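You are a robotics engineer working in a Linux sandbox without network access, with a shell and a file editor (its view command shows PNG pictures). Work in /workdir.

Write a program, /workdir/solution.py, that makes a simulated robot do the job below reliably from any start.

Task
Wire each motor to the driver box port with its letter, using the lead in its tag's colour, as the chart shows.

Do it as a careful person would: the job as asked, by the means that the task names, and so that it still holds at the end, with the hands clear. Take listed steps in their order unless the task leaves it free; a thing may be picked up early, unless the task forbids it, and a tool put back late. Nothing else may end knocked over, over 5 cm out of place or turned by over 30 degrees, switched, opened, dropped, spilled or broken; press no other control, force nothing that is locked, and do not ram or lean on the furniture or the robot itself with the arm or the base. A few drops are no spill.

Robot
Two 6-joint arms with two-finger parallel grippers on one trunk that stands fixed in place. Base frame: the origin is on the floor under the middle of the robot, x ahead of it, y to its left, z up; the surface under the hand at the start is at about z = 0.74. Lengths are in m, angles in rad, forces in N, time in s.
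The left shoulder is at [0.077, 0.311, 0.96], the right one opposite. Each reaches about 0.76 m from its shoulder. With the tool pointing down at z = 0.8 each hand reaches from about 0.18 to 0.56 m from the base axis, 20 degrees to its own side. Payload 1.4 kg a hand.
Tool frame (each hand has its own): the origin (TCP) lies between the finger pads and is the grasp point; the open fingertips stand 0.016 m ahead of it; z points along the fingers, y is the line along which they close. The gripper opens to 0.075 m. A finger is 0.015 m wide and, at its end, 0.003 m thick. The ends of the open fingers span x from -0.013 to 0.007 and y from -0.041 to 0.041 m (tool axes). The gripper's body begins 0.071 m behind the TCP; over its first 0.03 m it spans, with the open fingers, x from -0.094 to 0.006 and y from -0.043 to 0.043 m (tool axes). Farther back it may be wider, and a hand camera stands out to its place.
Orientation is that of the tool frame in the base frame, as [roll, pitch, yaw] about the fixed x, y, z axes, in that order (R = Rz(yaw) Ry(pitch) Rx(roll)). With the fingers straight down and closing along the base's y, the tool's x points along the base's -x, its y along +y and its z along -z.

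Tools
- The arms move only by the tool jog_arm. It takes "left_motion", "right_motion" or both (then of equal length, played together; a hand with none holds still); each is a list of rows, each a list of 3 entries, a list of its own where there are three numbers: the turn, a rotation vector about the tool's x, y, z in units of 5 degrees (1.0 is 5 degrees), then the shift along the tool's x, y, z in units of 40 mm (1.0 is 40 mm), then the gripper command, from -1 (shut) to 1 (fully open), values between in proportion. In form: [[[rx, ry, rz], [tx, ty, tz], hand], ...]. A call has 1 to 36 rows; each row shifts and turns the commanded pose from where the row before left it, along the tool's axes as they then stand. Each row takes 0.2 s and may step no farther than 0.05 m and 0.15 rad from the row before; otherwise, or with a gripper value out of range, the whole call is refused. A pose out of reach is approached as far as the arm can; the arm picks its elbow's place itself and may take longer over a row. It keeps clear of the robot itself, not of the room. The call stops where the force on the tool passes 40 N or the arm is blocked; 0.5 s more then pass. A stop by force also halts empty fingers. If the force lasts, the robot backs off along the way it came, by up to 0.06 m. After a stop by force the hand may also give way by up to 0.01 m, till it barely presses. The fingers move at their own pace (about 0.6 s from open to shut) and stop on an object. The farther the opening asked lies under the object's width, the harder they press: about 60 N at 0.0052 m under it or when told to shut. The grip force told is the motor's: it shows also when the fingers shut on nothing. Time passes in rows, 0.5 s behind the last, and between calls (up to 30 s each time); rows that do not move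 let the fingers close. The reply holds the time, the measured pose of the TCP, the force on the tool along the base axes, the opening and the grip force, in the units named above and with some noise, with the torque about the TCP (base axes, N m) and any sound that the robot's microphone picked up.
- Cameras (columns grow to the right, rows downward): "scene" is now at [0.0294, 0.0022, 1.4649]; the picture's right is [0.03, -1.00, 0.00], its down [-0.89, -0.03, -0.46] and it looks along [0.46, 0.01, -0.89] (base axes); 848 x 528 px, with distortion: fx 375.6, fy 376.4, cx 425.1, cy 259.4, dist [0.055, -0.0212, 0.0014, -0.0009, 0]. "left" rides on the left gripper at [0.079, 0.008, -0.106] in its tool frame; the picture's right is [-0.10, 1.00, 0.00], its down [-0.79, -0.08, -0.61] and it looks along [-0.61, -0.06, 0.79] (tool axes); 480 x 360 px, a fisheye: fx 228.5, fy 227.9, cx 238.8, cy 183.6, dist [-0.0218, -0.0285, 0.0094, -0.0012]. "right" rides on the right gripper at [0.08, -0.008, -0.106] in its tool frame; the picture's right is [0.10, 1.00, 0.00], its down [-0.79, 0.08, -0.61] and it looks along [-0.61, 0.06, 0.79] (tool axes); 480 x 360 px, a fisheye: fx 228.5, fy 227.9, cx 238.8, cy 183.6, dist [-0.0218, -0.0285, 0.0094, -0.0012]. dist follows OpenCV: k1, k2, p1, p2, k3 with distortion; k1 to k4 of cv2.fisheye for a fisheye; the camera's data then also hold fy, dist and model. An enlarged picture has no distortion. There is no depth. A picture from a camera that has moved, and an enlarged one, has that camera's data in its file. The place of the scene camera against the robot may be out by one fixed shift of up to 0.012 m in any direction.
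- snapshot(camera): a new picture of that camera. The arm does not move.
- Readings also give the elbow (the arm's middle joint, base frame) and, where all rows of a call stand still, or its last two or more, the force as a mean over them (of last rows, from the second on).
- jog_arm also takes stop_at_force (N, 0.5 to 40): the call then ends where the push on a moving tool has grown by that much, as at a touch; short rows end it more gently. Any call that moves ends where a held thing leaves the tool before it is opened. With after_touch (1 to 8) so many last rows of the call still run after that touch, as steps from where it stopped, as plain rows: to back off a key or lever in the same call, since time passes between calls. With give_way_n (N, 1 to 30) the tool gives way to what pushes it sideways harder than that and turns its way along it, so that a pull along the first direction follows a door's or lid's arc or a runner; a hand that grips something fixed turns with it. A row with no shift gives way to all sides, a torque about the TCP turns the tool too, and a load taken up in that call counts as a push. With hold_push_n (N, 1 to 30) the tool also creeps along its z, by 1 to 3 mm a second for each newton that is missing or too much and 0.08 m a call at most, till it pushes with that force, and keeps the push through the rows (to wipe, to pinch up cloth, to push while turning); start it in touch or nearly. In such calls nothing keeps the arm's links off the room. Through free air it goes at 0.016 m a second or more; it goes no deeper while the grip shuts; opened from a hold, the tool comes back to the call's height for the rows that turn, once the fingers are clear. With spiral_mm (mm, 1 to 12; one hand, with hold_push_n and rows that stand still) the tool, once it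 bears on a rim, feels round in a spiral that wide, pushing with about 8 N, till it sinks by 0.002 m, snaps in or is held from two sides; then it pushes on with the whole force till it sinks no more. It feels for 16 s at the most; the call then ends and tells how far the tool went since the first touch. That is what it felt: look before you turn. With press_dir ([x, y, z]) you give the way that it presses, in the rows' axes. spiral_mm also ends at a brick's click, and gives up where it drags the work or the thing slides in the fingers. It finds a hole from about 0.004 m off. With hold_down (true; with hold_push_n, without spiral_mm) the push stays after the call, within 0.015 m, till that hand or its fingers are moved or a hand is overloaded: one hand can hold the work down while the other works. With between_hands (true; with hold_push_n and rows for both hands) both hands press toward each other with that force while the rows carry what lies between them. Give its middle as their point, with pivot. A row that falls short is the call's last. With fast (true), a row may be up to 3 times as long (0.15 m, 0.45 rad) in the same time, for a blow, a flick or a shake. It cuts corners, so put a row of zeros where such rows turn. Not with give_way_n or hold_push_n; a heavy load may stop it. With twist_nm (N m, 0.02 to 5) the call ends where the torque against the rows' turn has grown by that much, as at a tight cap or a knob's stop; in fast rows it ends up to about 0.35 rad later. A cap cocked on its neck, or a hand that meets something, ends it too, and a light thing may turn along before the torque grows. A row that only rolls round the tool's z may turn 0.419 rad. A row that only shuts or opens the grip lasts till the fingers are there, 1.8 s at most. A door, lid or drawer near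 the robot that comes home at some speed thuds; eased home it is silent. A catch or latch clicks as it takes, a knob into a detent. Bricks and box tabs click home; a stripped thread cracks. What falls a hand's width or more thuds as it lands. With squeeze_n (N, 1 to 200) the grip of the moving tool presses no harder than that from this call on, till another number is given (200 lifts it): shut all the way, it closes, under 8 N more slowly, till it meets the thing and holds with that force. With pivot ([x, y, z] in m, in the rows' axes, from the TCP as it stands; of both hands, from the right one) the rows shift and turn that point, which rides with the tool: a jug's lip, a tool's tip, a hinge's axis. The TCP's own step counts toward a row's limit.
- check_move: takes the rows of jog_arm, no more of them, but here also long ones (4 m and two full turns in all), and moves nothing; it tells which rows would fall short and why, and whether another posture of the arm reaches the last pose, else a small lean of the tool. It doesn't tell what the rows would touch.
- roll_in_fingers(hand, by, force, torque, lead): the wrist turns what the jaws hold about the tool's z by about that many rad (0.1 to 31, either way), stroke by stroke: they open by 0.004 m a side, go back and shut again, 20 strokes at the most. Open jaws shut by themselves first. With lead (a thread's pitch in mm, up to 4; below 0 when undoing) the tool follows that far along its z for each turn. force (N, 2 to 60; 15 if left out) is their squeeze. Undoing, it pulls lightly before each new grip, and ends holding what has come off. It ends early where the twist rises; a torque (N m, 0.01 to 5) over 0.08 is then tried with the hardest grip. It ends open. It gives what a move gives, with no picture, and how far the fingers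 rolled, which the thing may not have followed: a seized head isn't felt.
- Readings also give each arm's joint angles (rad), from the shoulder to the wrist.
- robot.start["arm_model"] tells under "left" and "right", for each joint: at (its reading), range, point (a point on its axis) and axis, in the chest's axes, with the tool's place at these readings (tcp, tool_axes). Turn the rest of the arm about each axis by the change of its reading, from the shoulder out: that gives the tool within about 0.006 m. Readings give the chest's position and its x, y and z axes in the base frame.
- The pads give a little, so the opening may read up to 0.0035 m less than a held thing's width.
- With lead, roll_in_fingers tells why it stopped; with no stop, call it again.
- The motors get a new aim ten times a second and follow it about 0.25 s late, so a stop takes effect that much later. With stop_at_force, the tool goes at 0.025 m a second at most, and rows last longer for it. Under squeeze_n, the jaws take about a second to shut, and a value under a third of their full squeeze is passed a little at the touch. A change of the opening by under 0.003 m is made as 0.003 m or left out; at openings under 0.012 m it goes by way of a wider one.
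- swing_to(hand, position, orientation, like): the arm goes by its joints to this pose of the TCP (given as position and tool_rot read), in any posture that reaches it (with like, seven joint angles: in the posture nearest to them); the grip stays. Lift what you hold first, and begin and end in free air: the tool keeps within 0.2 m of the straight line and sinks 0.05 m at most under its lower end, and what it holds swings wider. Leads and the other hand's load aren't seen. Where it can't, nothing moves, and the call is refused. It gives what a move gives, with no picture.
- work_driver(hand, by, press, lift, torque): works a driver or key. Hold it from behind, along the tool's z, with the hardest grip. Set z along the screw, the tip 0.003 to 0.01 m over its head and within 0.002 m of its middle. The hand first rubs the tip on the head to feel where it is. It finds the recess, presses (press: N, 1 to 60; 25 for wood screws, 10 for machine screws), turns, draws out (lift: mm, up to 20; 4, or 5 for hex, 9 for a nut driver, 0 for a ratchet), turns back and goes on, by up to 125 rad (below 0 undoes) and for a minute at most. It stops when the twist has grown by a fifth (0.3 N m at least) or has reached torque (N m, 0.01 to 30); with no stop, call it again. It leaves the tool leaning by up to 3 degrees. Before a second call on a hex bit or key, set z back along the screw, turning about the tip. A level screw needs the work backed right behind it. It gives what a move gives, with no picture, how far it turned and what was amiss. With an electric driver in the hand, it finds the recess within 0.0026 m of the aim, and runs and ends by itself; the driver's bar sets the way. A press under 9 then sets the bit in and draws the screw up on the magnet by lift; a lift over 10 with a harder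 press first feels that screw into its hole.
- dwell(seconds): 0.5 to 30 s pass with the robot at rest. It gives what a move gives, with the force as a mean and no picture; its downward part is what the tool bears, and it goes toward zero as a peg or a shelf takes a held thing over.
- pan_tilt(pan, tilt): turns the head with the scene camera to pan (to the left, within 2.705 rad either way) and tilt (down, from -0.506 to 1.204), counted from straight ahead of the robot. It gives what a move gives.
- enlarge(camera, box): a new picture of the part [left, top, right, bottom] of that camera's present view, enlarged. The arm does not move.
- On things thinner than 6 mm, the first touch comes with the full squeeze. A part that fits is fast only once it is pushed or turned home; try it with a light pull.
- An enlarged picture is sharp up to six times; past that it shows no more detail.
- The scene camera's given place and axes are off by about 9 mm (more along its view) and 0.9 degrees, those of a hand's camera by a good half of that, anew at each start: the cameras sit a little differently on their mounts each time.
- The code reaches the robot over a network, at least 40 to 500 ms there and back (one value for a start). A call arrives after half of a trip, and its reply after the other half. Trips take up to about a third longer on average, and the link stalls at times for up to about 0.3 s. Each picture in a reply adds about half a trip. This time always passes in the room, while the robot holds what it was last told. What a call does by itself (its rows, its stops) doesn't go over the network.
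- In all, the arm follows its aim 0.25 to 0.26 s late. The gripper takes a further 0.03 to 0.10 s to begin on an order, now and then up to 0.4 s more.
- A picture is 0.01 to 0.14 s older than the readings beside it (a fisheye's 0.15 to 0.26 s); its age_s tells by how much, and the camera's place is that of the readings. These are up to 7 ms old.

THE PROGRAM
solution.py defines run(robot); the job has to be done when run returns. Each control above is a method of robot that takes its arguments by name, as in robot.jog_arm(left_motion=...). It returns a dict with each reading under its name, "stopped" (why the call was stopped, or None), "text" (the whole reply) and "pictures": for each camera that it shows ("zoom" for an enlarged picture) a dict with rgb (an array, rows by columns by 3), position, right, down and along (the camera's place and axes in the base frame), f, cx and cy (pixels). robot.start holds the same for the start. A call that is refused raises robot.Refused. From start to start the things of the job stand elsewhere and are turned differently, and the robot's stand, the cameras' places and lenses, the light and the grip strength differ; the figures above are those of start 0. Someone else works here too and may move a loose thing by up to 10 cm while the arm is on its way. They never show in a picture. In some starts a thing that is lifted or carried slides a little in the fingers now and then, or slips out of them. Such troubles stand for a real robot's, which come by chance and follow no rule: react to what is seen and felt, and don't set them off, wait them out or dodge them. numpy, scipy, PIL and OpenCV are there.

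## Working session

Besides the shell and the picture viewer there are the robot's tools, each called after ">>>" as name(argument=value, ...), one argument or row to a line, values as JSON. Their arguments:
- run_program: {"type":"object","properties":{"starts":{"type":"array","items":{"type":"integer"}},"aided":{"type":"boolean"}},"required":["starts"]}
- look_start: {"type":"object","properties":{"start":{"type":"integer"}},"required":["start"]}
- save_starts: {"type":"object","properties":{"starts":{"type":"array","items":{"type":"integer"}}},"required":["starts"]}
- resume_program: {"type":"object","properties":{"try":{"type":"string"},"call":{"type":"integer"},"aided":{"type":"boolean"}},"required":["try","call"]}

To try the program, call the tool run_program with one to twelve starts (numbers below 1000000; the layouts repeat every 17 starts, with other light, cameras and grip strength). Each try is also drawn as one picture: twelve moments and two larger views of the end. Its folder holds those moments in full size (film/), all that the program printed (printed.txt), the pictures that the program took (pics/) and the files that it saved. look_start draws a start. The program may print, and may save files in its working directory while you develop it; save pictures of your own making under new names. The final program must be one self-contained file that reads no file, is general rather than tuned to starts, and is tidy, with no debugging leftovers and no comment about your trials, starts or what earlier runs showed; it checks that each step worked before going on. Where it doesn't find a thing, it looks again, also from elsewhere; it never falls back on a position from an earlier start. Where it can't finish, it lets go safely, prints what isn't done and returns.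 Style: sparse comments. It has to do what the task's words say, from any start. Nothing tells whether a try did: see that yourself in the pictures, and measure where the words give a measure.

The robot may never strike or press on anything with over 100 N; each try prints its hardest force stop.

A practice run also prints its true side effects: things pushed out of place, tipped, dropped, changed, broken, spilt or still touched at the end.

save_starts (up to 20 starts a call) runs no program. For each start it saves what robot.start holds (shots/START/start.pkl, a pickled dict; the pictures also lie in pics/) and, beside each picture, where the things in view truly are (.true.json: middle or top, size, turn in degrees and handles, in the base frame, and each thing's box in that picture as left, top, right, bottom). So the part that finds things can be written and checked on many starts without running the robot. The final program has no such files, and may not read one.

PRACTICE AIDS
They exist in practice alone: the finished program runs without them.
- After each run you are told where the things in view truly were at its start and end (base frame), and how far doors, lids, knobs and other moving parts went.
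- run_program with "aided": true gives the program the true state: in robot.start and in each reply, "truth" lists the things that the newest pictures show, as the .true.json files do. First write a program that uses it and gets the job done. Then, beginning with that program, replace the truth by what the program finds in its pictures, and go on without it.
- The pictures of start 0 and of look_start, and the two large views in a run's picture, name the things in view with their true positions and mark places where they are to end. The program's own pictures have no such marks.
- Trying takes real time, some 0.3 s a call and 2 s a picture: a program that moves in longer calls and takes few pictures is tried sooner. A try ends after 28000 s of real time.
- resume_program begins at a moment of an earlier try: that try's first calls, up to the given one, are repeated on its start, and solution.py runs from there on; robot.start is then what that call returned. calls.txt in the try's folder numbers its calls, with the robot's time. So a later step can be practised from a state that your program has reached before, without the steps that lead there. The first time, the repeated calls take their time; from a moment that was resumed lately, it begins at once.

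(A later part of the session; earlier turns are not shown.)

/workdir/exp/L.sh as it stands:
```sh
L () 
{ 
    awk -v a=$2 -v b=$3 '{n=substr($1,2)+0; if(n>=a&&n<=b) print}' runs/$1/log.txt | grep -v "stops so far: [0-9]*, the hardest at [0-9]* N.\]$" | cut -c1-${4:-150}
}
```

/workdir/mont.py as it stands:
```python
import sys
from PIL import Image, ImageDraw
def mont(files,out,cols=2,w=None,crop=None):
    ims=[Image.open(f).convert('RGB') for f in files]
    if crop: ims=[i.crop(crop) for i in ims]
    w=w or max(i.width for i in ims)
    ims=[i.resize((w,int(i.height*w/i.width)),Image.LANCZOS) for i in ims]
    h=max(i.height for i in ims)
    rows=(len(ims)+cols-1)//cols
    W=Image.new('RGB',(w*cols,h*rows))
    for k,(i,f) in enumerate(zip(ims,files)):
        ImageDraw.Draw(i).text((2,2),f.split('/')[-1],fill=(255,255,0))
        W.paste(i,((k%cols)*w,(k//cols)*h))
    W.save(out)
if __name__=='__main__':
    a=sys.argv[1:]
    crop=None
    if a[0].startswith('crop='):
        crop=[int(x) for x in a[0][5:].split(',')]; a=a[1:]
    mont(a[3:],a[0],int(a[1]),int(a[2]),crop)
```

```bash
cd /workdir; N=14 python3 exp/brief.py 030_start108 | cut -c1-200;  N=16 python3 exp/brief.py 030_start125 | cut -c1-200; N=9 python3 exp/brief.py 030_start112 | cut -c1-200; BAD=1 python3 exp/brief.py 030_start103 | cut -c1-200;  BAD=1 python3 exp/brief.py 030_start118 | cut -c1-200
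```

```text
030_start108 
#17 18s CARRY green r None (76,-380,-29°)>(45,-294,10°)
#33 37s TOW green r  (-108,-363,107°)>(-192,-510,144°)
#47 58s CARRY red r None (21,-291,16°)>(-80,-161,25°)
#63 77s CARRY red r None (9,-342,-9°)>(-80,-226,25°)
#80 97s CARRY red r None (-86,-167,20°)>(-80,79,45°)
#96 117s CARRY red r 0.019 (-67,-199,-54°)>(-58,19,0°) t(1,0) 11N:0S/-3
#130 153s TOW blue l  (-16,304,-136°)>(-186,304,-135°)
#144 173s CARRY blue l None (1,313,22°)>(-80,-79,-45°)
#177 208s CARRY blue l -0.019 (-53,106,31°)>(-58,-19,0°) !!201 the fingers do not get around the blue plug 
#204 233s CARRY blue l -0.019 (-53,106,30°)>(-58,-19,0°) !!228 the fingers do not get around the blue plug 
#231 258s TOW blue l  (-195,73,-166°)>(-204,24,-147°)
#249 280s CARRY blue l -0.019 (-74,95,39°)>(-58,-19,0°) t(-4,0) 11N:-14/-34 t(-3,0) 11N:-12/-27 t(-2,-2) 11N:-10/-28 t(-2,-2) 11N:-8/-9 15N:-6/-9 19N:-6/-8 23N:-3S/-5
#359 389s TOW red r  (-93,-24,-105°)>(-179,-172,-73°) ...(37 more)
030_start125 
#17 24s CARRY green r None (76,-380,-29°)>(45,-294,10°)
#33 49s TOW green r  (-109,-363,106°)>(-193,-509,143°)
#47 74s CARRY red r None (26,-290,18°)>(-80,-160,25°)
#64 101s CARRY red r None (13,-341,-11°)>(-80,-225,25°)
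#81 128s CARRY red r None (-85,-167,20°)>(-80,79,45°)
#97 154s CARRY red r 0.019 (-65,-200,-55°)>(-58,19,0°) t(0,0) 11N:0S/-2
#135 207s TOW blue l  (-14,305,-140°)>(-184,305,-138°)
#149 233s TOW blue l  (-130,274,143°)>(-168,306,132°)
#163 259s CARRY blue l None (6,279,15°)>(-80,-79,-45°) [174:stopped in row 20 (left hand): the force on the tool passed its limit at 40 N (the reading] !!175 the left arm did not get there: stopped in
#183 291s CARRY blue l -0.019 (-60,98,33°)>(-58,-19,0°) !!207 the fingers do not get around the blue plug 
#210 327s TOW blue l  (-213,43,127°)>(-205,92,109°)
#232 358s CARRY blue l -0.019 (-43,101,19°)>(-58,-19,0°) !!242 the blue plug is no longer between the fingers 
#245 378s CARRY blue l -0.019 (-52,114,22°)>(-58,-19,0°) !!255 the blue plug is no longer between the fingers 
#258 398s TOW blue l  (-217,91,121°)>(-209,140,103°)
#274 426s CARRY red l 0.22 (-39,113,20°)>(-58,220,0°) !!298 the fingers do not get around the red plug  ...(16 more)
030_start112 
#17 26s TOW green r  (-31,-306,-160°)>(-132,-448,-109°)
#32 54s TOW red r  (69,-305,172°)>(-128,-377,164°)
#46 78s TOW red r  (-129,-378,160°)>(-155,-336,142°)
#60 101s TOW red r  (-146,-292,-149°)>(-138,-244,-169°)
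#74 124s CARRY red r None (14,-290,-62°)>(-80,79,45°)
#90 152s TOW red r  (-138,-56,-118°)>(-163,-13,-143°)
#105 181s CARRY red r 0.019 (-62,-106,-69°)>(-58,19,0°) t(-2,-4) 11N:-7/-19 t(0,0) 11N:0S/-2
#163 259s TOW yellow l  (-89,332,175°)>(-195,572,107°) ...(28 more)
030_start103 #17 19s CARRY red r None (80,-285,25°)>(-80,79,45°) [29:stopped in row 19 (right hand): the force on the tool passed its limit at 40 N (the readin] !!30 the right arm did not get there: s
#38 44s CARRY red r 0.019 (-45,-174,-40°)>(-58,19,0°) t(1,0) 11N:-3/-8 15N:0S/-2
#91 105s CARRY blue r -0.019 (-69,180,47°)>(-58,-19,0°) t(0,0) 11N:-3/-5 15N:1S/-1
#209 211s CARRY yellow l 0.057 (-93,400,10°)>(-58,57,0°) [215:stopped in row 1 (left hand): the force on the tool passed its limit at 40 N (the readings] !!216 the left arm did not get there: stopped 
#220 224s CARRY yellow l 0.057 (-93,400,10°)>(-58,57,0°) t(0,-1) 11N:-3/-5 15N:1S/0
#297 302s CARRY green r -0.057 (-76,-417,8°)>(-58,-57,0°) t(-1,0) 11N:-2/-6 15N:2S/0
#371 373s 
030_start118 #17 20s TOW green r  (-36,-348,115°)>(-120,-553,172°)
#32 43s TOW red r  (-16,-308,153°)>(-139,-352,160°)
#46 61s TOW red r  (-141,-299,-146°)>(-188,-316,-139°)
#82 102s CARRY red r 0.019 (-55,-183,-65°)>(-58,19,0°) t(0,0) 11N:-3/-8 15N:1S/-1
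#121 146s TOW yellow l  (-143,412,-172°)>(-168,574,156°)
#151 189s TOW yellow l  (-187,484,171°)>(-119,541,136°)
#209 259s CARRY blue r -0.019 (-80,-51,-56°)>(-58,-19,0°) t(-2,-2) 11N:-7/-19 t(0,0) 11N:-3/-5 15N:1S/-2
#278 330s CARRY yellow l 0.057 (-142,29,-85°)>(-58,57,0°) t(0,1) 11N:-4/-16 t(0,1) 11N:-3/-18 t(0,0) 11N:-5/-17 t(1,0) 11N:-4/-17 t(0,0) 11N:-5/-17 t(-2,2) 11N:-4/-18 !!436 the yellow plug did not go 
#443 467s CARRY yellow l 0.057 (-72,51,-17°)>(-58,57,0°) t(0,0) 11N:-3/-5 15N:1S/0
#550 575s CARRY blue r -0.22 (-95,-105,-45°)>(-58,-220,0°) t(0,0) 11N:-4/-5 15N:0S/-1
#588 615s CARRY green r -0.057 (-22,-410,36°)>(-58,-57,0°) t(0,0) 11N:-2/-4 15N:1S/0
#624 655s CARRY green r -0.142 (-103,-262,-66°)>(-58,-142,0°) t(0,0) 11N:-4/-5 15N:0S/-2
#667 698s 
```

```bash
cd /workdir; . exp/L.sh; L 030_start115 150 186 170;  L 030_start115 529 578 170; ls runs/030_start115/p | awk -F_ '$1+0>528 && $1+0<580' | tr '\n' ' '
```

```text
[150 186s] CHECKPOINT 150 
[150 186s] plug yellow [-115.1  111.7    6.4] [  0.   -1.  -52.9] 0.87 0.97
[150 186s] plug yellow [-115.4  148.6    6.3] [  0.1   3.  -78.6] 0.86 0.96
[151 186s] CARRY yellow left 0.057 [-115.1  111.7    6.5] [  0.    0.  -52.9] [-115.1  111.7   36.5] [  0.    0.  -52.9] [-58.  57.  36.] [0. 0. 0.]
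[153 192s]  seen [ 3.1  0.5 -1.8] [ 1.2 -2.3 -0.1] 0.90 0.96
[155 193s]  plug 0.84 0.94 [ -1.3  -3.3 -52.7] miss [ 2.8  0.6 17. ]
[160 197s]  plug 0.77 0.92 [  0.5  -1.6 -51.1] miss [ 9.  -1.3  1.5]
[164 200s]  plug 0.97 0.94 [  0.7  -2.7 -49.8] miss [5.3 1.9 0.4]
[169 203s]  plug 0.98 0.90 [  1.4  -6.3 -49.8] miss [ 6.6 -2.2 -1.8]
[174 208s]   held [-2.7 -0.4 -0.3] [0.3 5.5 0.8] 1.00 23 0.015
[176 210s]  wide rig 0.74 434
[177 210s]  rig 0.76 76 [0.2 0.1 0.1] moved at socket [-0.6  0.8 -0.4]
[177 210s]   offset [12.2 -1.9 -0.2] [-1.1  0.7  0.4]
[177 210s]   held [-2.7 -0.1 -2. ] [ 1.8 11.9  1.8] 0.91 30 0.015
[177 210s]   place [-43.5   1.7   2.3] [1.2 7.4 1.5] 
[180 213s]  rig 0.76 84 [0.2 0.1 0.1] moved at socket [4.7 1.2 1.4]
[180 213s]   offset [ 7.3 -3.9 -2.4] [-1.9 -0.1  0. ]
[180 213s]   held [-2.6  0.1 -2.2] [ 1.9 12.8  2.5] 0.88 29 0.015
[180 213s]   place [-27.8   0.1  -3.9] [0.2 0.4 1.9] 
[181 214s]   near [-15.6   0.4   0.2] [-15.6   0.2   0.3] [-0.1  0.2  0.5] 
[183 215s]  rig 0.68 63 [0.2 0.1 0.1] moved at socket [-1.1 -0.2  0.3]
[183 215s]   offset [ 8.4 -3.3 -2.8] [-1.4 -0.3  0.4]
[183 215s]   near [-13.1  -0.2   0.8] [-13.1  -0.1   0.8] [-0.1 -0.  -0.5] 
[185 216s]  rig 0.76 74 [0.2 0.1 0.1] moved at socket [-0.6  0.  -0.2]
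[185 216s]   offset [ 9.1 -3.1 -2.5] [-1.1 -0.1  0.6]
[185 216s]   near [-11.3  -0.6   0.4] [-11.3  -0.4   0.5] [-0.2  0.2 -0.6] 
[529 542s] CHECKPOINT 529 
[529 542s] plug red [-29.7  92.8   6.4] [ 0.4  0.3 10. ] 0.99 0.98
[531 542s] TOW red left [-85.9  71.8  15.7] [ 180.    35.  -147.8] [-101.4   89.1   35.2] [ 176.7   21.1 -166.7] [-124.8  105.8   18.7] [ 180.    35.  -177.8]
[533 549s]  cable [11.   5.7  2. ]
[537 555s]  gripped 0.0 [-5.  -6.7 -0.9] [ 0.7 -0.4 -0.5]
[537 555s] SETBACK the fingers missed the red cable 
[544 563s] short yellow 0.057 [-2.8  0.  -0. ] [ 1.8 -3.   1.1] 0.8113207547169812
[544 563s] CHECKPOINT 544 
[544 563s] CARRY yellow left 0.057 [-17.  57.  36.] [0. 0. 0.]
[546 568s]  seen [ 4.9 -1.4 -2.7] [ -0.3 -11.4   0.3] 0.87 0.93
[548 569s]  plug 0.96 0.89 [ 0.4 -3.9 -0.8] miss [ 9.1  1.3 19.9]
[550 570s]  plug 0.89 0.91 [-0.8 -9.5  0.3] miss [-2.8  1.4  0.4]
[552 571s]  plug 0.86 0.90 [-0.6 -9.4  0.2] miss [ 2.6 -1.2  0.6]
[556 574s]  plug 0.93 0.90 [-0.5 -9.2  0.4] miss [-0.7  0.4 -1.8]
[558 575s]  wide rig 0.73 383
[559 575s]  rig 0.73 78 [0.2 0.1 0.1] moved at socket [ 0.2  0.1 -0.2]
[559 575s]   offset [10.4 -2.  -1.6] [-1.3  1.   0.4]
[560 577s]   touched [-0.9  0.2  0.3] 
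[561 582s]   pushed [ 0.2 -1.   0. ] 11 None  False
[562 583s]   pulled [-0.7 -1.7 -0.6]
[563 587s]   pushed [ 0.3 -0.8 -0.2] 15 None  False
[564 588s]   pulled [-0.7 -2.  -0.1]
[565 593s]   pushed [ 0.6 -0.5  0.5] 19 None  False
[566 594s]   pulled [-0.6 -1.7 -0.5]
[567 600s]   pushed [ 0.2 -0.8  0.1] 23 None  False
[568 601s]   pulled [-0.8 -1.8 -0.1]
[570 605s]   pulled [-1.3 -1.7  0.5]
[572 610s]   pulled [-3.4 -1.4  0.2]
[578 617s] short yellow 0.057 [-2.5  0.  -0. ] [ 1.8 -0.1  0.9] 0.8269230769230769
[578 617s] CHECKPOINT 578 
[578 617s] CARRY yellow left 0.057 [-17.  57.  36.] [0. 0. 0.]
0529_scene.jpg 0533_left.jpg 0543_scene.jpg 0544_scene.jpg 0546_left.jpg 0548_left.jpg 0550_left.jpg 0552_left.jpg 0556_left.jpg 0558_left.jpg 0559_left.jpg 0577_scene.jpg 0578_scene.jpg 
```

```bash
cd /workdir; P=runs/030_start115/p; python3 mont.py crop=0,120,300,400 tmp/b.png 4 320 $P/0497_scene.jpg $P/0529_scene.jpg $P/0544_scene.jpg $P/1025_scene.jpg;  python3 mont.py tmp/c.png 4 320 $P/0185_left.jpg $P/0533_left.jpg $P/0546_left.jpg $P/0559_left.jpg; python3 -c "
import cv2,numpy as np
cv2.imwrite('tmp/a.png',np.vstack([cv2.imread('tmp/b.png'),cv2.imread('tmp/c.png')]))"
```

```text
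(no output)
```

View /workdir/tmp/a.png

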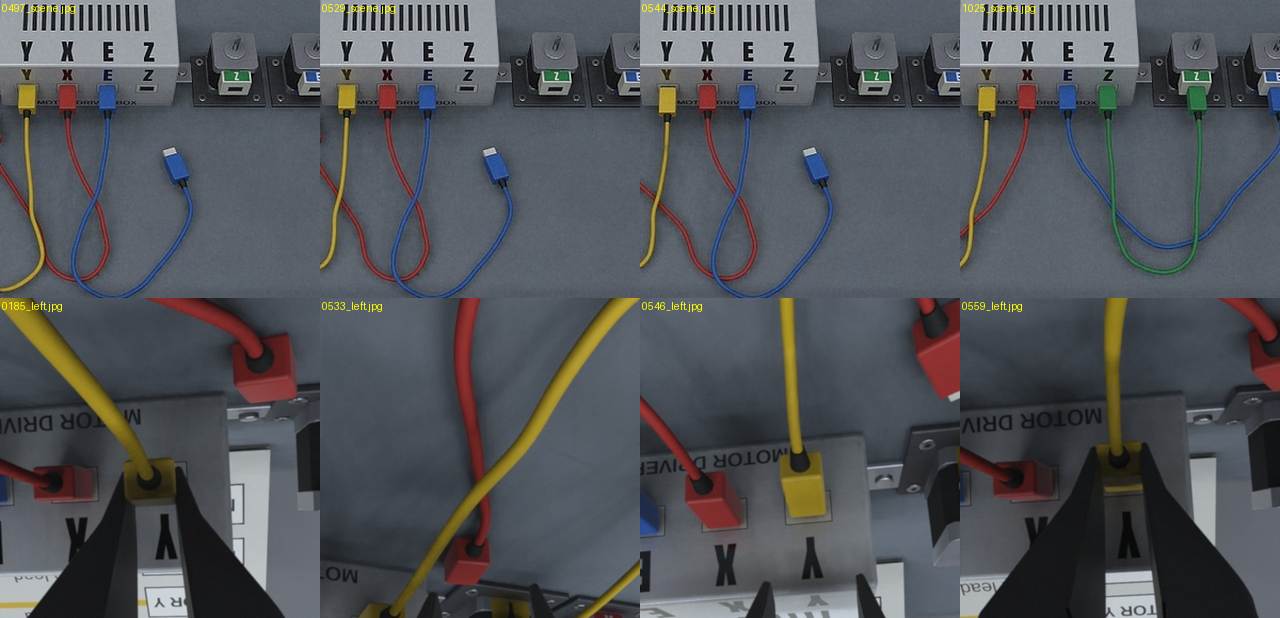

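```bash
cd /workdir; . exp/L.sh; L 030_start115 186 256 170 | grep -E "held|touched|pushed|pulled|near" | awk '/near/{l=$0;next}{if(l)print l; l="";print}' | cut -c1-110; echo;  L 030_start118 278 350 170 | grep -E "held|touched|pushed|pulled|near|plug" | awk '/near/{l=$0;next}{if(l)print l; l="";print}'| cut -c1-110
```

```text
[187 217s]   near [-11.5  -0.4   0.5] [-11.5  -0.3   0.5] [-0.3 -0.1 -0.4] 
[188 218s]   touched [-3.1  0.4  0.3] 
[189 222s]   pushed [-3.2 -0.3 -0.7] 11 None  False
[190 223s]   pulled [-13.8   1.5 -11.9]
[193 225s]   held [-3.6 -0.  -2. ] [ 3.  12.8  1.6] 0.85 28 0.015
[196 227s]   held [-4.1 -0.1 -1.8] [ 1.6 12.7  1.2] 0.91 30 0.015
[211 235s]   near [-9.   0.4  0.7] [-9.   0.3  0.7] [-0.2  0.2  0.3] 
[212 237s]   touched [-4.6  1.7 -0.9] 
[213 241s]   pushed [-2.3  1.   0.9] 11 None  False
[214 242s]   pulled [-14.9   3.9 -11. ]
[217 243s]   held [-3.5 -0.2 -2. ] [ 1.2 13.   1.3] 0.85 28 0.015
[220 246s]   held [-3.5 -0.1 -2. ] [ 0.9 12.7  1.3] 0.88 29 0.015
[231 252s]   near [-10.6  -0.    0.4] [-10.6  -0.    1.5] [-0.1 -0.1  0.2] 
[232 253s]   touched [-4.8  2.6 -1. ] 
[233 257s]   pushed [-2.1  1.6  0.9] 11 None  False
[234 258s]   pulled [-15.4   2.2 -11.7]
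[237 260s]   held [-3.9 -0.3 -1.9] [ 1.8 13.1  0.6] 0.88 29 0.015
[240 262s]   held [-4.5 -0.1 -1.7] [ 1.2 12.9  1. ] 0.91 30 0.015
[249 267s]   near [-11.3   0.4  -0.3] [-11.3   0.5  -1.5] [ 0.1  0.3 -0.3] 
[250 269s]   touched [-2.8 -1.2  1.4] 
[251 273s]   pushed [-1.1 -0.9  1.9] 11 None  False
[252 274s]   pulled [-13.6   2.   -9.9]
[255 275s]   held [-4.1 -0.3 -1.9] [ 1.9 13.2  0.6] 0.85 28 0.015

[278 330s] plug yellow [-142.    28.9    6.3] [  0.5  -1.9 -84.6] 0.93 0.97
[278 330s] plug yellow [-52.6 315.9   6.4] [-1.7  0.8 43.4] 1.00 0.99
[283 338s]  plug 0.98 0.93 [  0.5  -0.3 -83.1] miss [ 0.9  1.7 19.3]
[288 342s]  plug 0.98 0.95 [  0.2  -2.5 -83. ] miss [3.3 1.4 2.6]
[293 345s]  plug 1.00 0.90 [ -0.   -2.6 -81.7] miss [4.  0.9 2.1]
[298 349s]  plug 1.00 0.90 [  0.   -2.3 -80.8] miss [4.4 0.1 2.1]
[305 355s]   held [-0.4  0.1 -2.2] [-0.4  5.1  0.8] 1.00 27 0.0148
[308 358s]   held [ 0.8  1.9 -2.5] [2.4 4.6 9.1] 0.87 33 0.0148
[311 361s]   held [ 0.8  2.2 -2.6] [ 3.2  4.5 10. ] 0.86 32 0.0148
[326 369s]   near [-10.4  -0.1  -0.3] [-10.4  -0.   -0.3] [ 0.1  0.1 -0.2] 
[327 370s]   touched [-4.  -0.1  0.9] 
[328 374s]   pushed [-4.5 -0.5  0. ] 11 None  False
[329 375s]   pulled [-16.5   2.1  -9.7]
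[332 377s]   held [ 0.5  2.5 -2.5] [ 3.9  4.5 11.3] 0.84 32 0.0148
[335 379s]   held fit poor 0.67 33
[336 379s]   held [ 0.2  2.6 -2.4] [ 3.5  4.7 11.6] 0.77 30 0.0148
[343 383s]   near [-10.9  -0.    0.2] [-10.9  -0.1   0.3] [0.  0.1 0. ] 
[344 385s]   touched [-3.7 -0.1  1.1] 
[345 389s]   pushed [-3.4 -0.   0.5] 11 None  False
[346 390s]   pulled [-18.2   1.7 -12.9]
[349 391s]   held fit poor 0.63 33
[350 391s]   held [ 0.5  2.7 -2.5] [ 3.7  4.6 12.1] 0.73 30 0.0148
```

```bash
cd /workdir && wc -l src/* && cat build.sh final.sh
```

```text
   14 src/0_head.py
  167 src/a_geom.py
  178 src/b_edges.py
  143 src/c_models.py
  162 src/d_leads.py
   57 src/d_scene.py
  226 src/e_hand.py
  148 src/f_bench.py
  318 src/g_plan.py
  321 src/h_job.py
 1734 total
#!/bin/bash
# build.sh [python statements or extra files]: debug build of src + exp/dbg.py into solution.py
cd /workdir
python3 - "$@" <<'PY'
import sys,glob,os
parts=[open(f).read().strip('\n') if os.path.exists(f) else f for f in sorted(glob.glob('src/*.py'))+['exp/dbg.py']+sys.argv[1:]]
open('solution.py','w').write('\n\n\n'.join(parts)+'\n')
PY
python3 -m py_compile solution.py
#!/bin/bash
# final.sh [out]: src without the debug lines, as one file
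cd /workdir
python3 - "${1:-solution.py}" <<'PY'
import sys,glob
parts=[''.join(l for l in open(f) if not l.rstrip().endswith('#D')).strip('\n') for f in sorted(glob.glob('src/*.py'))]
open(sys.argv[1],'w').write('\n\n\n'.join(parts)+'\n')
PY
python3 -m py_compile "${1:-solution.py}"
```

```bash
cd /workdir && cat src/h_job.py
```

```text
MOST_MOVES = 16  # for one plug
NOSE = np.array([17 * MM, 0, 0])
SEARCH = np.array([(0, 0), (0, 0), (0, 1.2), (0, -1.2), (1.2, 0), (-1.2, 0)]) * MM
ROCKING = np.radians([(3, 0), (0, 3), (-3, 0), (0, -3), (3, 0), (0, 3), (-3, 0), (0, -3), (0, 0)])


class Mating:
    """A held plug and its socket. The fit is tight, so the plug is rocked while it is pushed."""

    def __init__(self, hand, seat, aside):
        self.hand, self.seat, self.aside = hand, seat, aside

    def tool(self, back, rock=(0, 0)):
        nose = pose(turn([0, *rock]), NOSE + (-back, *self.aside))
        return self.seat @ nose @ pose(at=-NOSE) @ inverse(self.hand.held)

    def miss(self):
        return apply(inverse(self.seat) @ self.hand.tool @ self.hand.held, NOSE) - NOSE - (0, *self.aside)

    def push(self, force, rock=(0, 0)):
        return self.hand.pressing(self.tool(3 * MM, rock), force * self.seat[:3, 0], apply(self.seat, NOSE))

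    def rock(self, force):
        """Rocks the plug under a push or pull; returns what was heard."""
        ramp = [self.push(share * force) for share in np.linspace(0, 1, 2 + int(abs(force) / 3.5))]
        return self.hand.jog(ramp + [self.push(force, rock) for rock in ROCKING] + ramp[-2::-1], may_stop=True)

    def holds(self, pull):
        depth = self.miss()[0]
        self.hand.jog([self.push(-pull / 2), self.push(-pull)], may_stop=True)
        note('  pulled', self.miss() * 1000)  #D
        return self.miss()[0] > max(depth - 6 * MM, -0.012)

    def drive_home(self):
        """Returns whether the plug stays in the socket, and whether it was heard to snap."""
        self.hand.jog([pose(at=self.hand.lag) @ self.hand.as_read(self.tool(back * MM)) for back in (7, 5, 3)])
        note('  touched', self.miss() * 1000, true(self.hand))  #D
        for force in (11, 15, 19, 23):
            snapped = "snap" in self.rock(force)
            note('  pushed', self.miss() * 1000, force, self.hand.strayed and 'stop' or None, true(self.hand), snapped)  #D
            if not self.holds(3):
                return False, False
            if snapped:
                return True, True
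        for pull in (4, 7):
            self.rock(-pull)
            if not self.holds(3):
                return False, False
        return True, False


class Job:
    def __init__(self, robot):
        self.robot = robot
        self.bench = Bench(robot)
        self.hands = [Hand(robot, side) for side in ("left", "right")]
        self.planner = Planner(self.bench, self.hands)

    def prepare(self):
        for hand in self.hands:
            hand.park()
        if not self.bench.look_anew():
            raise Setback("the driver box and the motors were not found")
        for hand in self.hands:
            for y in (0.15, 0.1, 0.2):
                hand.order = FULL_OPENING
                hand.move(self.bench.rig @ pose(leaning(0, 0.2), (-0.16, hand.sign * y, 0.125)))
                if hand.find_fingers() and self.see_rig(hand, hand.sign * y, reach=0.045):
                    break
            hand.park()

    def fit_rig(self, hand, view, guess, leeway, **stages):
        """Fits the rig in a hand's view, leaving out what plugs cover."""
        bench, unmasked = self.bench, view.blocked.copy()
        plugs = [guess @ inverse(bench.rig) @ bench.seat(y) for lead in bench.leads for y in lead.seated + lead.stuck]
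        for plug in plugs + ([] if hand.held is None else [hand.tool @ hand.held]):
            block(view, apply(plug, np.r_[corners(PLUG_BODY), corners(PLUG_CONE)]), 0.7 * MM)
        fit = fit_model([view], bench.model, guess, leeway, **stages)
        view.blocked = unmasked
        return fit

    def see_rig(self, hand, y, reach=0.0):
        """Learns where the hand truly is from its view of the rig around y; returns that view."""
        rig = self.bench.rig
        if reach:
            view = hand.look()
            edges = self.bench.model(self.bench.local(view.eye))[0][0]
            edges, toward = edges.pick(np.abs(edges.points[:, 1] - y) < 0.14), unit(apply(rig, (0, y, 0.03)) - view.eye)
            slides = [slide_model(view, edges, "white", turned_about(view.eye, toward * roll) @ rig, reach)
                      for roll in np.radians(np.arange(-10, 11, 2.5))]
            fits = [self.fit_rig(hand, view, guess, [0.015] * 3 + [0.05] * 3, stages=(4, 3, 3, 2, 1.4, 1, 1))
                    for _, guess in sorted(slides, key=lambda slide: -slide[0])[:2]]
            fit = max(fits, key=lambda fit: fit.share)
            note(' wide rig %.2f %d' % (fit.share, fit.support))  #D
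            if fit.share < 0.42:
                return None
            hand.learn(rig @ inverse(fit.frame) @ hand.tool)
        view = hand.look_closely(apply(rig, (0, y, 0.03)), 0.06)
        fit = self.fit_rig(hand, view, rig, [0.005] * 3 + [0.015] * 3, stages=(3, 2, 2, 1.4, 1, 1))
        note(' rig %.2f %d' % (fit.share, fit.support), np.sqrt(np.diag(fit.spread))[:3] * 1000, 'moved at socket', (apply(inverse(rig) @ fit.frame, (0, y, SOCKET_Z)) - (0, y, SOCKET_Z)) * 1000)  #D
        if fit.share < 0.38 or fit.support < 25:
            return view if reach else None
        view.camera = rig @ inverse(fit.frame) @ view.camera
        hand.learn(rig @ inverse(fit.frame) @ hand.tool)
        note('  offset', hand.offset * 1000, np.degrees(turn_of(hand.skew)))  #D
        return view

    def see_held(self, hand, colour, view=None):
        """Finds how the plug lies in the fingers."""
        plug, leeway = hand.tool @ hand.held, [0.003] * 3 + [0.1] * 3
        view = (view or hand.look_closely(plug[:3, 3], 0.028)).only(colour)
        fit = fit_model([view], PlugModel(colour), plug, leeway)
        if fit.share < 0.75 or fit.support < 18:
            note('  held fit poor %.2f %d' % (fit.share, fit.support))  #D
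            view = hand.look_closely(plug[:3, 3], 0.03).only(colour)
            guesses = [plug @ pose(turn([0, pitch, 0]), (0, 0, z)) for pitch in np.radians(np.arange(-40, 41, 10))
                       for z in (0, -4 * MM, 4 * MM, -8 * MM)]
            fit = fit_plug(view, colour, guesses, [0.005, 0.002, 0.005, 0.05, 0.2, 0.05])
        note('  held', show(plug_grasp(40) @ inverse(hand.tool) @ fit.frame), '%.2f %d' % (fit.share, fit.support), hand.opening)  #D
        if fit.share < 0.6 or fit.support < 12 or not 0.0132 < hand.opening < 0.019:
            raise Setback(f"the {colour} plug is not in the fingers as it should be")
        hand.held = inverse(hand.tool) @ fit.frame

    def take(self, hand, grasp, plug, colour):
        def tool_on(plug):
            roll, pitch = np.clip(np.arcsin(plug[2, :2])[::-1] * (1, -1), (-0.12, -0.12), (0.12, 0.35))
            return flat(*plug[:3, 3], heading(plug)) @ pose(turn([roll, pitch, 0])) @ grasp

        hand.order = PICK_OPENING
        hand.move(*hand.round_body(plug), lifted(plug @ grasp, 0.1), lifted(plug @ grasp, 0.04))
        fit = plug_near(hand.look_closely(plug[:3, 3], 0.055).only(colour), colour, plug)
        if fit is None:
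            raise Setback(f"the {colour} plug is not where it was seen")
        note(' seen', show(inverse(plug) @ fit.frame), '%.2f %.2f' % (fit.share, fit.agreement))  #D
        hand.creep(lifted(tool_on(fit.frame), 0.016))
        for _ in range(4):
            plug = fit.frame
            fit = fit_plug(hand.look_closely(plug[:3, 3], 0.03).only(colour), colour, [plug], [0.005] * 3 + [0.08, 0.08, 0.1])
            if fit.share < 0.55 or fit.share + fit.agreement < 1.2:
                raise Setback(f"the {colour} plug is no longer between the fingers")
            tool = tool_on(fit.frame)
            miss = fit.frame[:3, :3].T @ (apply(hand.tool, APEX) - apply(tool, APEX))
            note(' plug %.2f %.2f' % (fit.share, fit.agreement), eul(fit.frame), 'miss', miss * 1000)  #D
            if np.all(np.abs(miss) < np.array([2.5, 4.5, 2]) * MM):
                break
            hand.creep(tool, 2 * MM)
        if np.abs(miss).max() > 7 * MM:
            raise Setback(f"the fingers do not get around the {colour} plug")
        hand.set_opening(0.0)
        (x, _, z), nose = (inverse(hand.tool) @ fit.frame)[:3, [3, 0]].T
        squared = np.cross(inverse(grasp)[:3, 0], unit(nose * (1, 0, 1)))  # the fingers centre and square the plug
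        hand.held = pose(turn(squared) @ grasp[:3, :3].T, (x, 0, z))

    def see_both(self, hand, colour, y, reach):
        """Finds the socket and the held plug, and checks that the fingers leave the plug's front free."""
        view = self.see_rig(hand, y, reach) or self.see_rig(hand, y, 0.035)
        if view is None:
            raise Setback("the socket is not to be seen")
        self.see_held(hand, colour, view)
        apex, *front = apply(inverse(hand.held), np.array([APEX, (-0.008, 0, 0.016), (-0.036, 0, -0.017)]))
        if max(front[0][0], front[1][0]) > PLUG_BODY[1, 0] - MM or apex[0] < PLUG_BODY[0, 0] - 2 * MM or apex[2] > 2 * MM:
            raise Setback(f"the {colour} plug is held badly")
        note('  place', show(inverse(self.bench.seat(y)) @ hand.tool @ hand.held), true(hand))  #D

    def line_up(self, mating, colour, y):
        """Brings the plug's nose up to the socket's mouth in short steps, looking after each."""
        hand = mating.hand
        self.see_both(hand, colour, y, 0.025)
        hand.creep(mating.tool(0.028))
        hand.creep(mating.tool(0.02))
        self.see_both(hand, colour, y, 0.0)
        for back in np.array([16.5, 14.5, 13, 12, 11.2, 10.5, 10, 9.5]) * MM:
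            hand.creep(mating.tool(back))
            if back < 15 * MM:
                self.see_rig(hand, y)
            note('  near', mating.miss() * 1000, show(inverse(mating.seat) @ hand.tool @ hand.held), true(hand))  #D
            if mating.miss()[0] > -12 * MM and np.abs(mating.miss()[1:]).max() < 0.6 * MM:
                break

    def insert(self, hand, lead, y, started):
        for aside in SEARCH:
            mating = Mating(hand, self.bench.seat(y), aside)
            if started:
                self.see_rig(hand, y, 0.025)
            else:
                self.line_up(mating, lead.colour, y)
            stays, snapped = mating.drive_home()
            if snapped:
                lead.snapped.add(y)
            if stays:
                hand.jog([pose(at=hand.lag) @ hand.sensed], may_stop=True)
                return
            hand.move(mating.tool(0.04), speed=0.1)
            started = False
        raise Setback(f"the {lead.colour} plug did not go into its socket")

    def let_go(self, hand):
        hand.set_opening(0.028)
        hand.held = None
        hand.move(pose(at=self.bench.rig[:3, :3] @ (-0.008, 0, 0.045)) @ hand.tool, speed=0.12)

    def carry(self, lead, hand, grasp, plug, way, socket):
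        """Takes a plug along the way and into the socket; with no socket, lays it down."""
        note('CARRY', lead.colour, hand.side, socket, *(show(inverse(self.bench.rig) @ stop) for stop in [plug] + way))  #D
        REC.colour = lead.colour  #D
        lead.misses += 1
        self.take(hand, grasp, plug, lead.colour)
        if way:
            hand.move(lifted(hand.tool, 0.025), speed=0.12)
            self.see_held(hand, lead.colour)
            hand.move(*(stop @ inverse(hand.held) for stop in way[1:]), speed=0.16)
        lead.misses = 0
        if socket is not None:
            lead.snapped.discard(socket)
            self.insert(hand, lead, socket, started=not way)
        self.let_go(hand)

    def tow(self, lead, hand, grip, way, _):
        """Takes the lead by its cable and pulls it along the way."""
        note('TOW', lead.colour, hand.side, *(show(inverse(self.bench.rig) @ stop) for stop in [grip] + way[::3] + way[-1:]))  #D
        lead.misses += 1
        hand.order = PICK_OPENING
        hand.move(*hand.round_body(grip), lifted(grip, 0.11), lifted(grip, 0.035))
        tip = apply(grip, APEX)
        view = hand.look_closely(tip, 0.05)
        self.bench.hide_rig(view)
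        near = [frame[:3, 3] for frame in strands(coloured_points(view, lead.colour, TABLE_Z + CABLE_RADIUS))
                if abs(frame[:3, 0] @ grip[:3, 1]) < 0.4]
        if distances(tip, near) > 0.022:
            raise Setback(f"the {lead.colour} cable is not where it was seen")
        cable = min(near, key=lambda point: norm(point - tip))
        note(' cable', (cable - tip) * 1000)  #D
        grip = pose(at=(cable - tip) * (1, 1, 0)) @ grip
        hand.move(lifted(grip, 0.016), speed=0.1)
        hand.move(lifted(grip, -0.011), speed=0.015, may_stop=True)
        hand.move(lifted(grip, hand.tool[2, 3] - grip[2, 3] - 4 * MM), may_stop=True)
        hand.set_opening(0.0)
        note(' gripped', hand.opening, show(inverse(grip) @ hand.tool))  #D
        hand.held = pose(at=APEX)
        if hand.opening < 0.7 * MM:
            raise Setback(f"the fingers missed the {lead.colour} cable")
        hand.move(*way, speed=0.14)
        lead.misses = 0
        self.let_go(hand)

    def put_down(self, hand):
        """After a setback: lays whatever the hand holds on the table and lets go."""
        x, y, _ = self.bench.local(apply(hand.tool, APEX))
        back = min(0.0, LANE - x) if abs(y) < RIG_END + 0.03 and x < 0.02 else 0.0
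        hand.move(pose(at=self.bench.rig[:3, :3] @ (back, 0, 0)) @ hand.tool, speed=0.1)
        hand.move(lifted(hand.tool, TABLE_Z + 4 * MM - apply(hand.tool, APEX)[2]), speed=0.1)
        self.let_go(hand)

    def step(self, lead):
        """Brings one lead a step further."""
        lead.moves += 1
        move = self.planner.next_move(lead)
        if move is None:
            self.bench.look_anew()
            raise Setback(f"the {lead.colour} lead is out of sight or reach")
        (self.carry if isinstance(move, Carry) else self.tow)(*move)

    def urgency(self, lead):
        """Orders the leads so that no loose plug is covered by another's cable.

        Those that change sides go to their ports first, then to their motors. A lead that has got into the lane
        before the sockets is dealt with before others are drawn over it.
        """
        x, y, _ = self.bench.local(lead.points).T
        in_lane = np.sum((x < 0) & (np.abs(y) < RIG_END - 0.05)) > 0.3 * len(x)
        if lead.changes_side is None and len(y):
            lead.changes_side = np.median(y) * lead.motor < 0
        if lead.changes_side:
            stage = 4 if lead.seated else 1 if in_lane else 3
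        else:
            stage = 0 if lead.seated else 2 if in_lane else 5
        return lead.moves // 8, not lead.stuck, stage

    def clear_away(self):
        """Leaves both hands empty and out of the head camera's way."""
        for hand in self.hands:
            if hand.held is not None:
                with suppress(Setback):
                    self.put_down(hand)
            if hand.held is not None:
                hand.set_opening(PICK_OPENING)
                hand.held = None
            with suppress(self.robot.Refused):
                hand.park()

    def work(self):
        for _ in range(70):
            self.bench.survey()
            checkpoint(self)  #D
            if LIMIT and REC.t > LIMIT: return  #D
            todo = [lead for lead in self.bench.leads if lead.empty and lead.moves < MOST_MOVES]
            if not todo:
                return
            try:
                self.step(min(todo, key=self.urgency))
            except Exception as setback:
                note('SETBACK', setback, '' if isinstance(setback, Setback) else __import__('traceback').format_exc())  #D
                print("Trying again:", setback)
                if STRICT: return  #D
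            self.clear_away()


def run(robot):
    robot = Recorder(robot)  #D
    job = Job(robot)
    robot.job = job  #D
    try:
        job.prepare()
        job.work()
    except Exception as setback:
        note('SETBACK', setback, __import__('traceback').format_exc())  #D
        print("Not done:", setback)
        job.clear_away()
    for lead in job.bench.leads:
        if lead.empty:
            print(f"Not done: motor {lead.letter} is not wired to port {lead.letter} with the {lead.colour} lead.")
```

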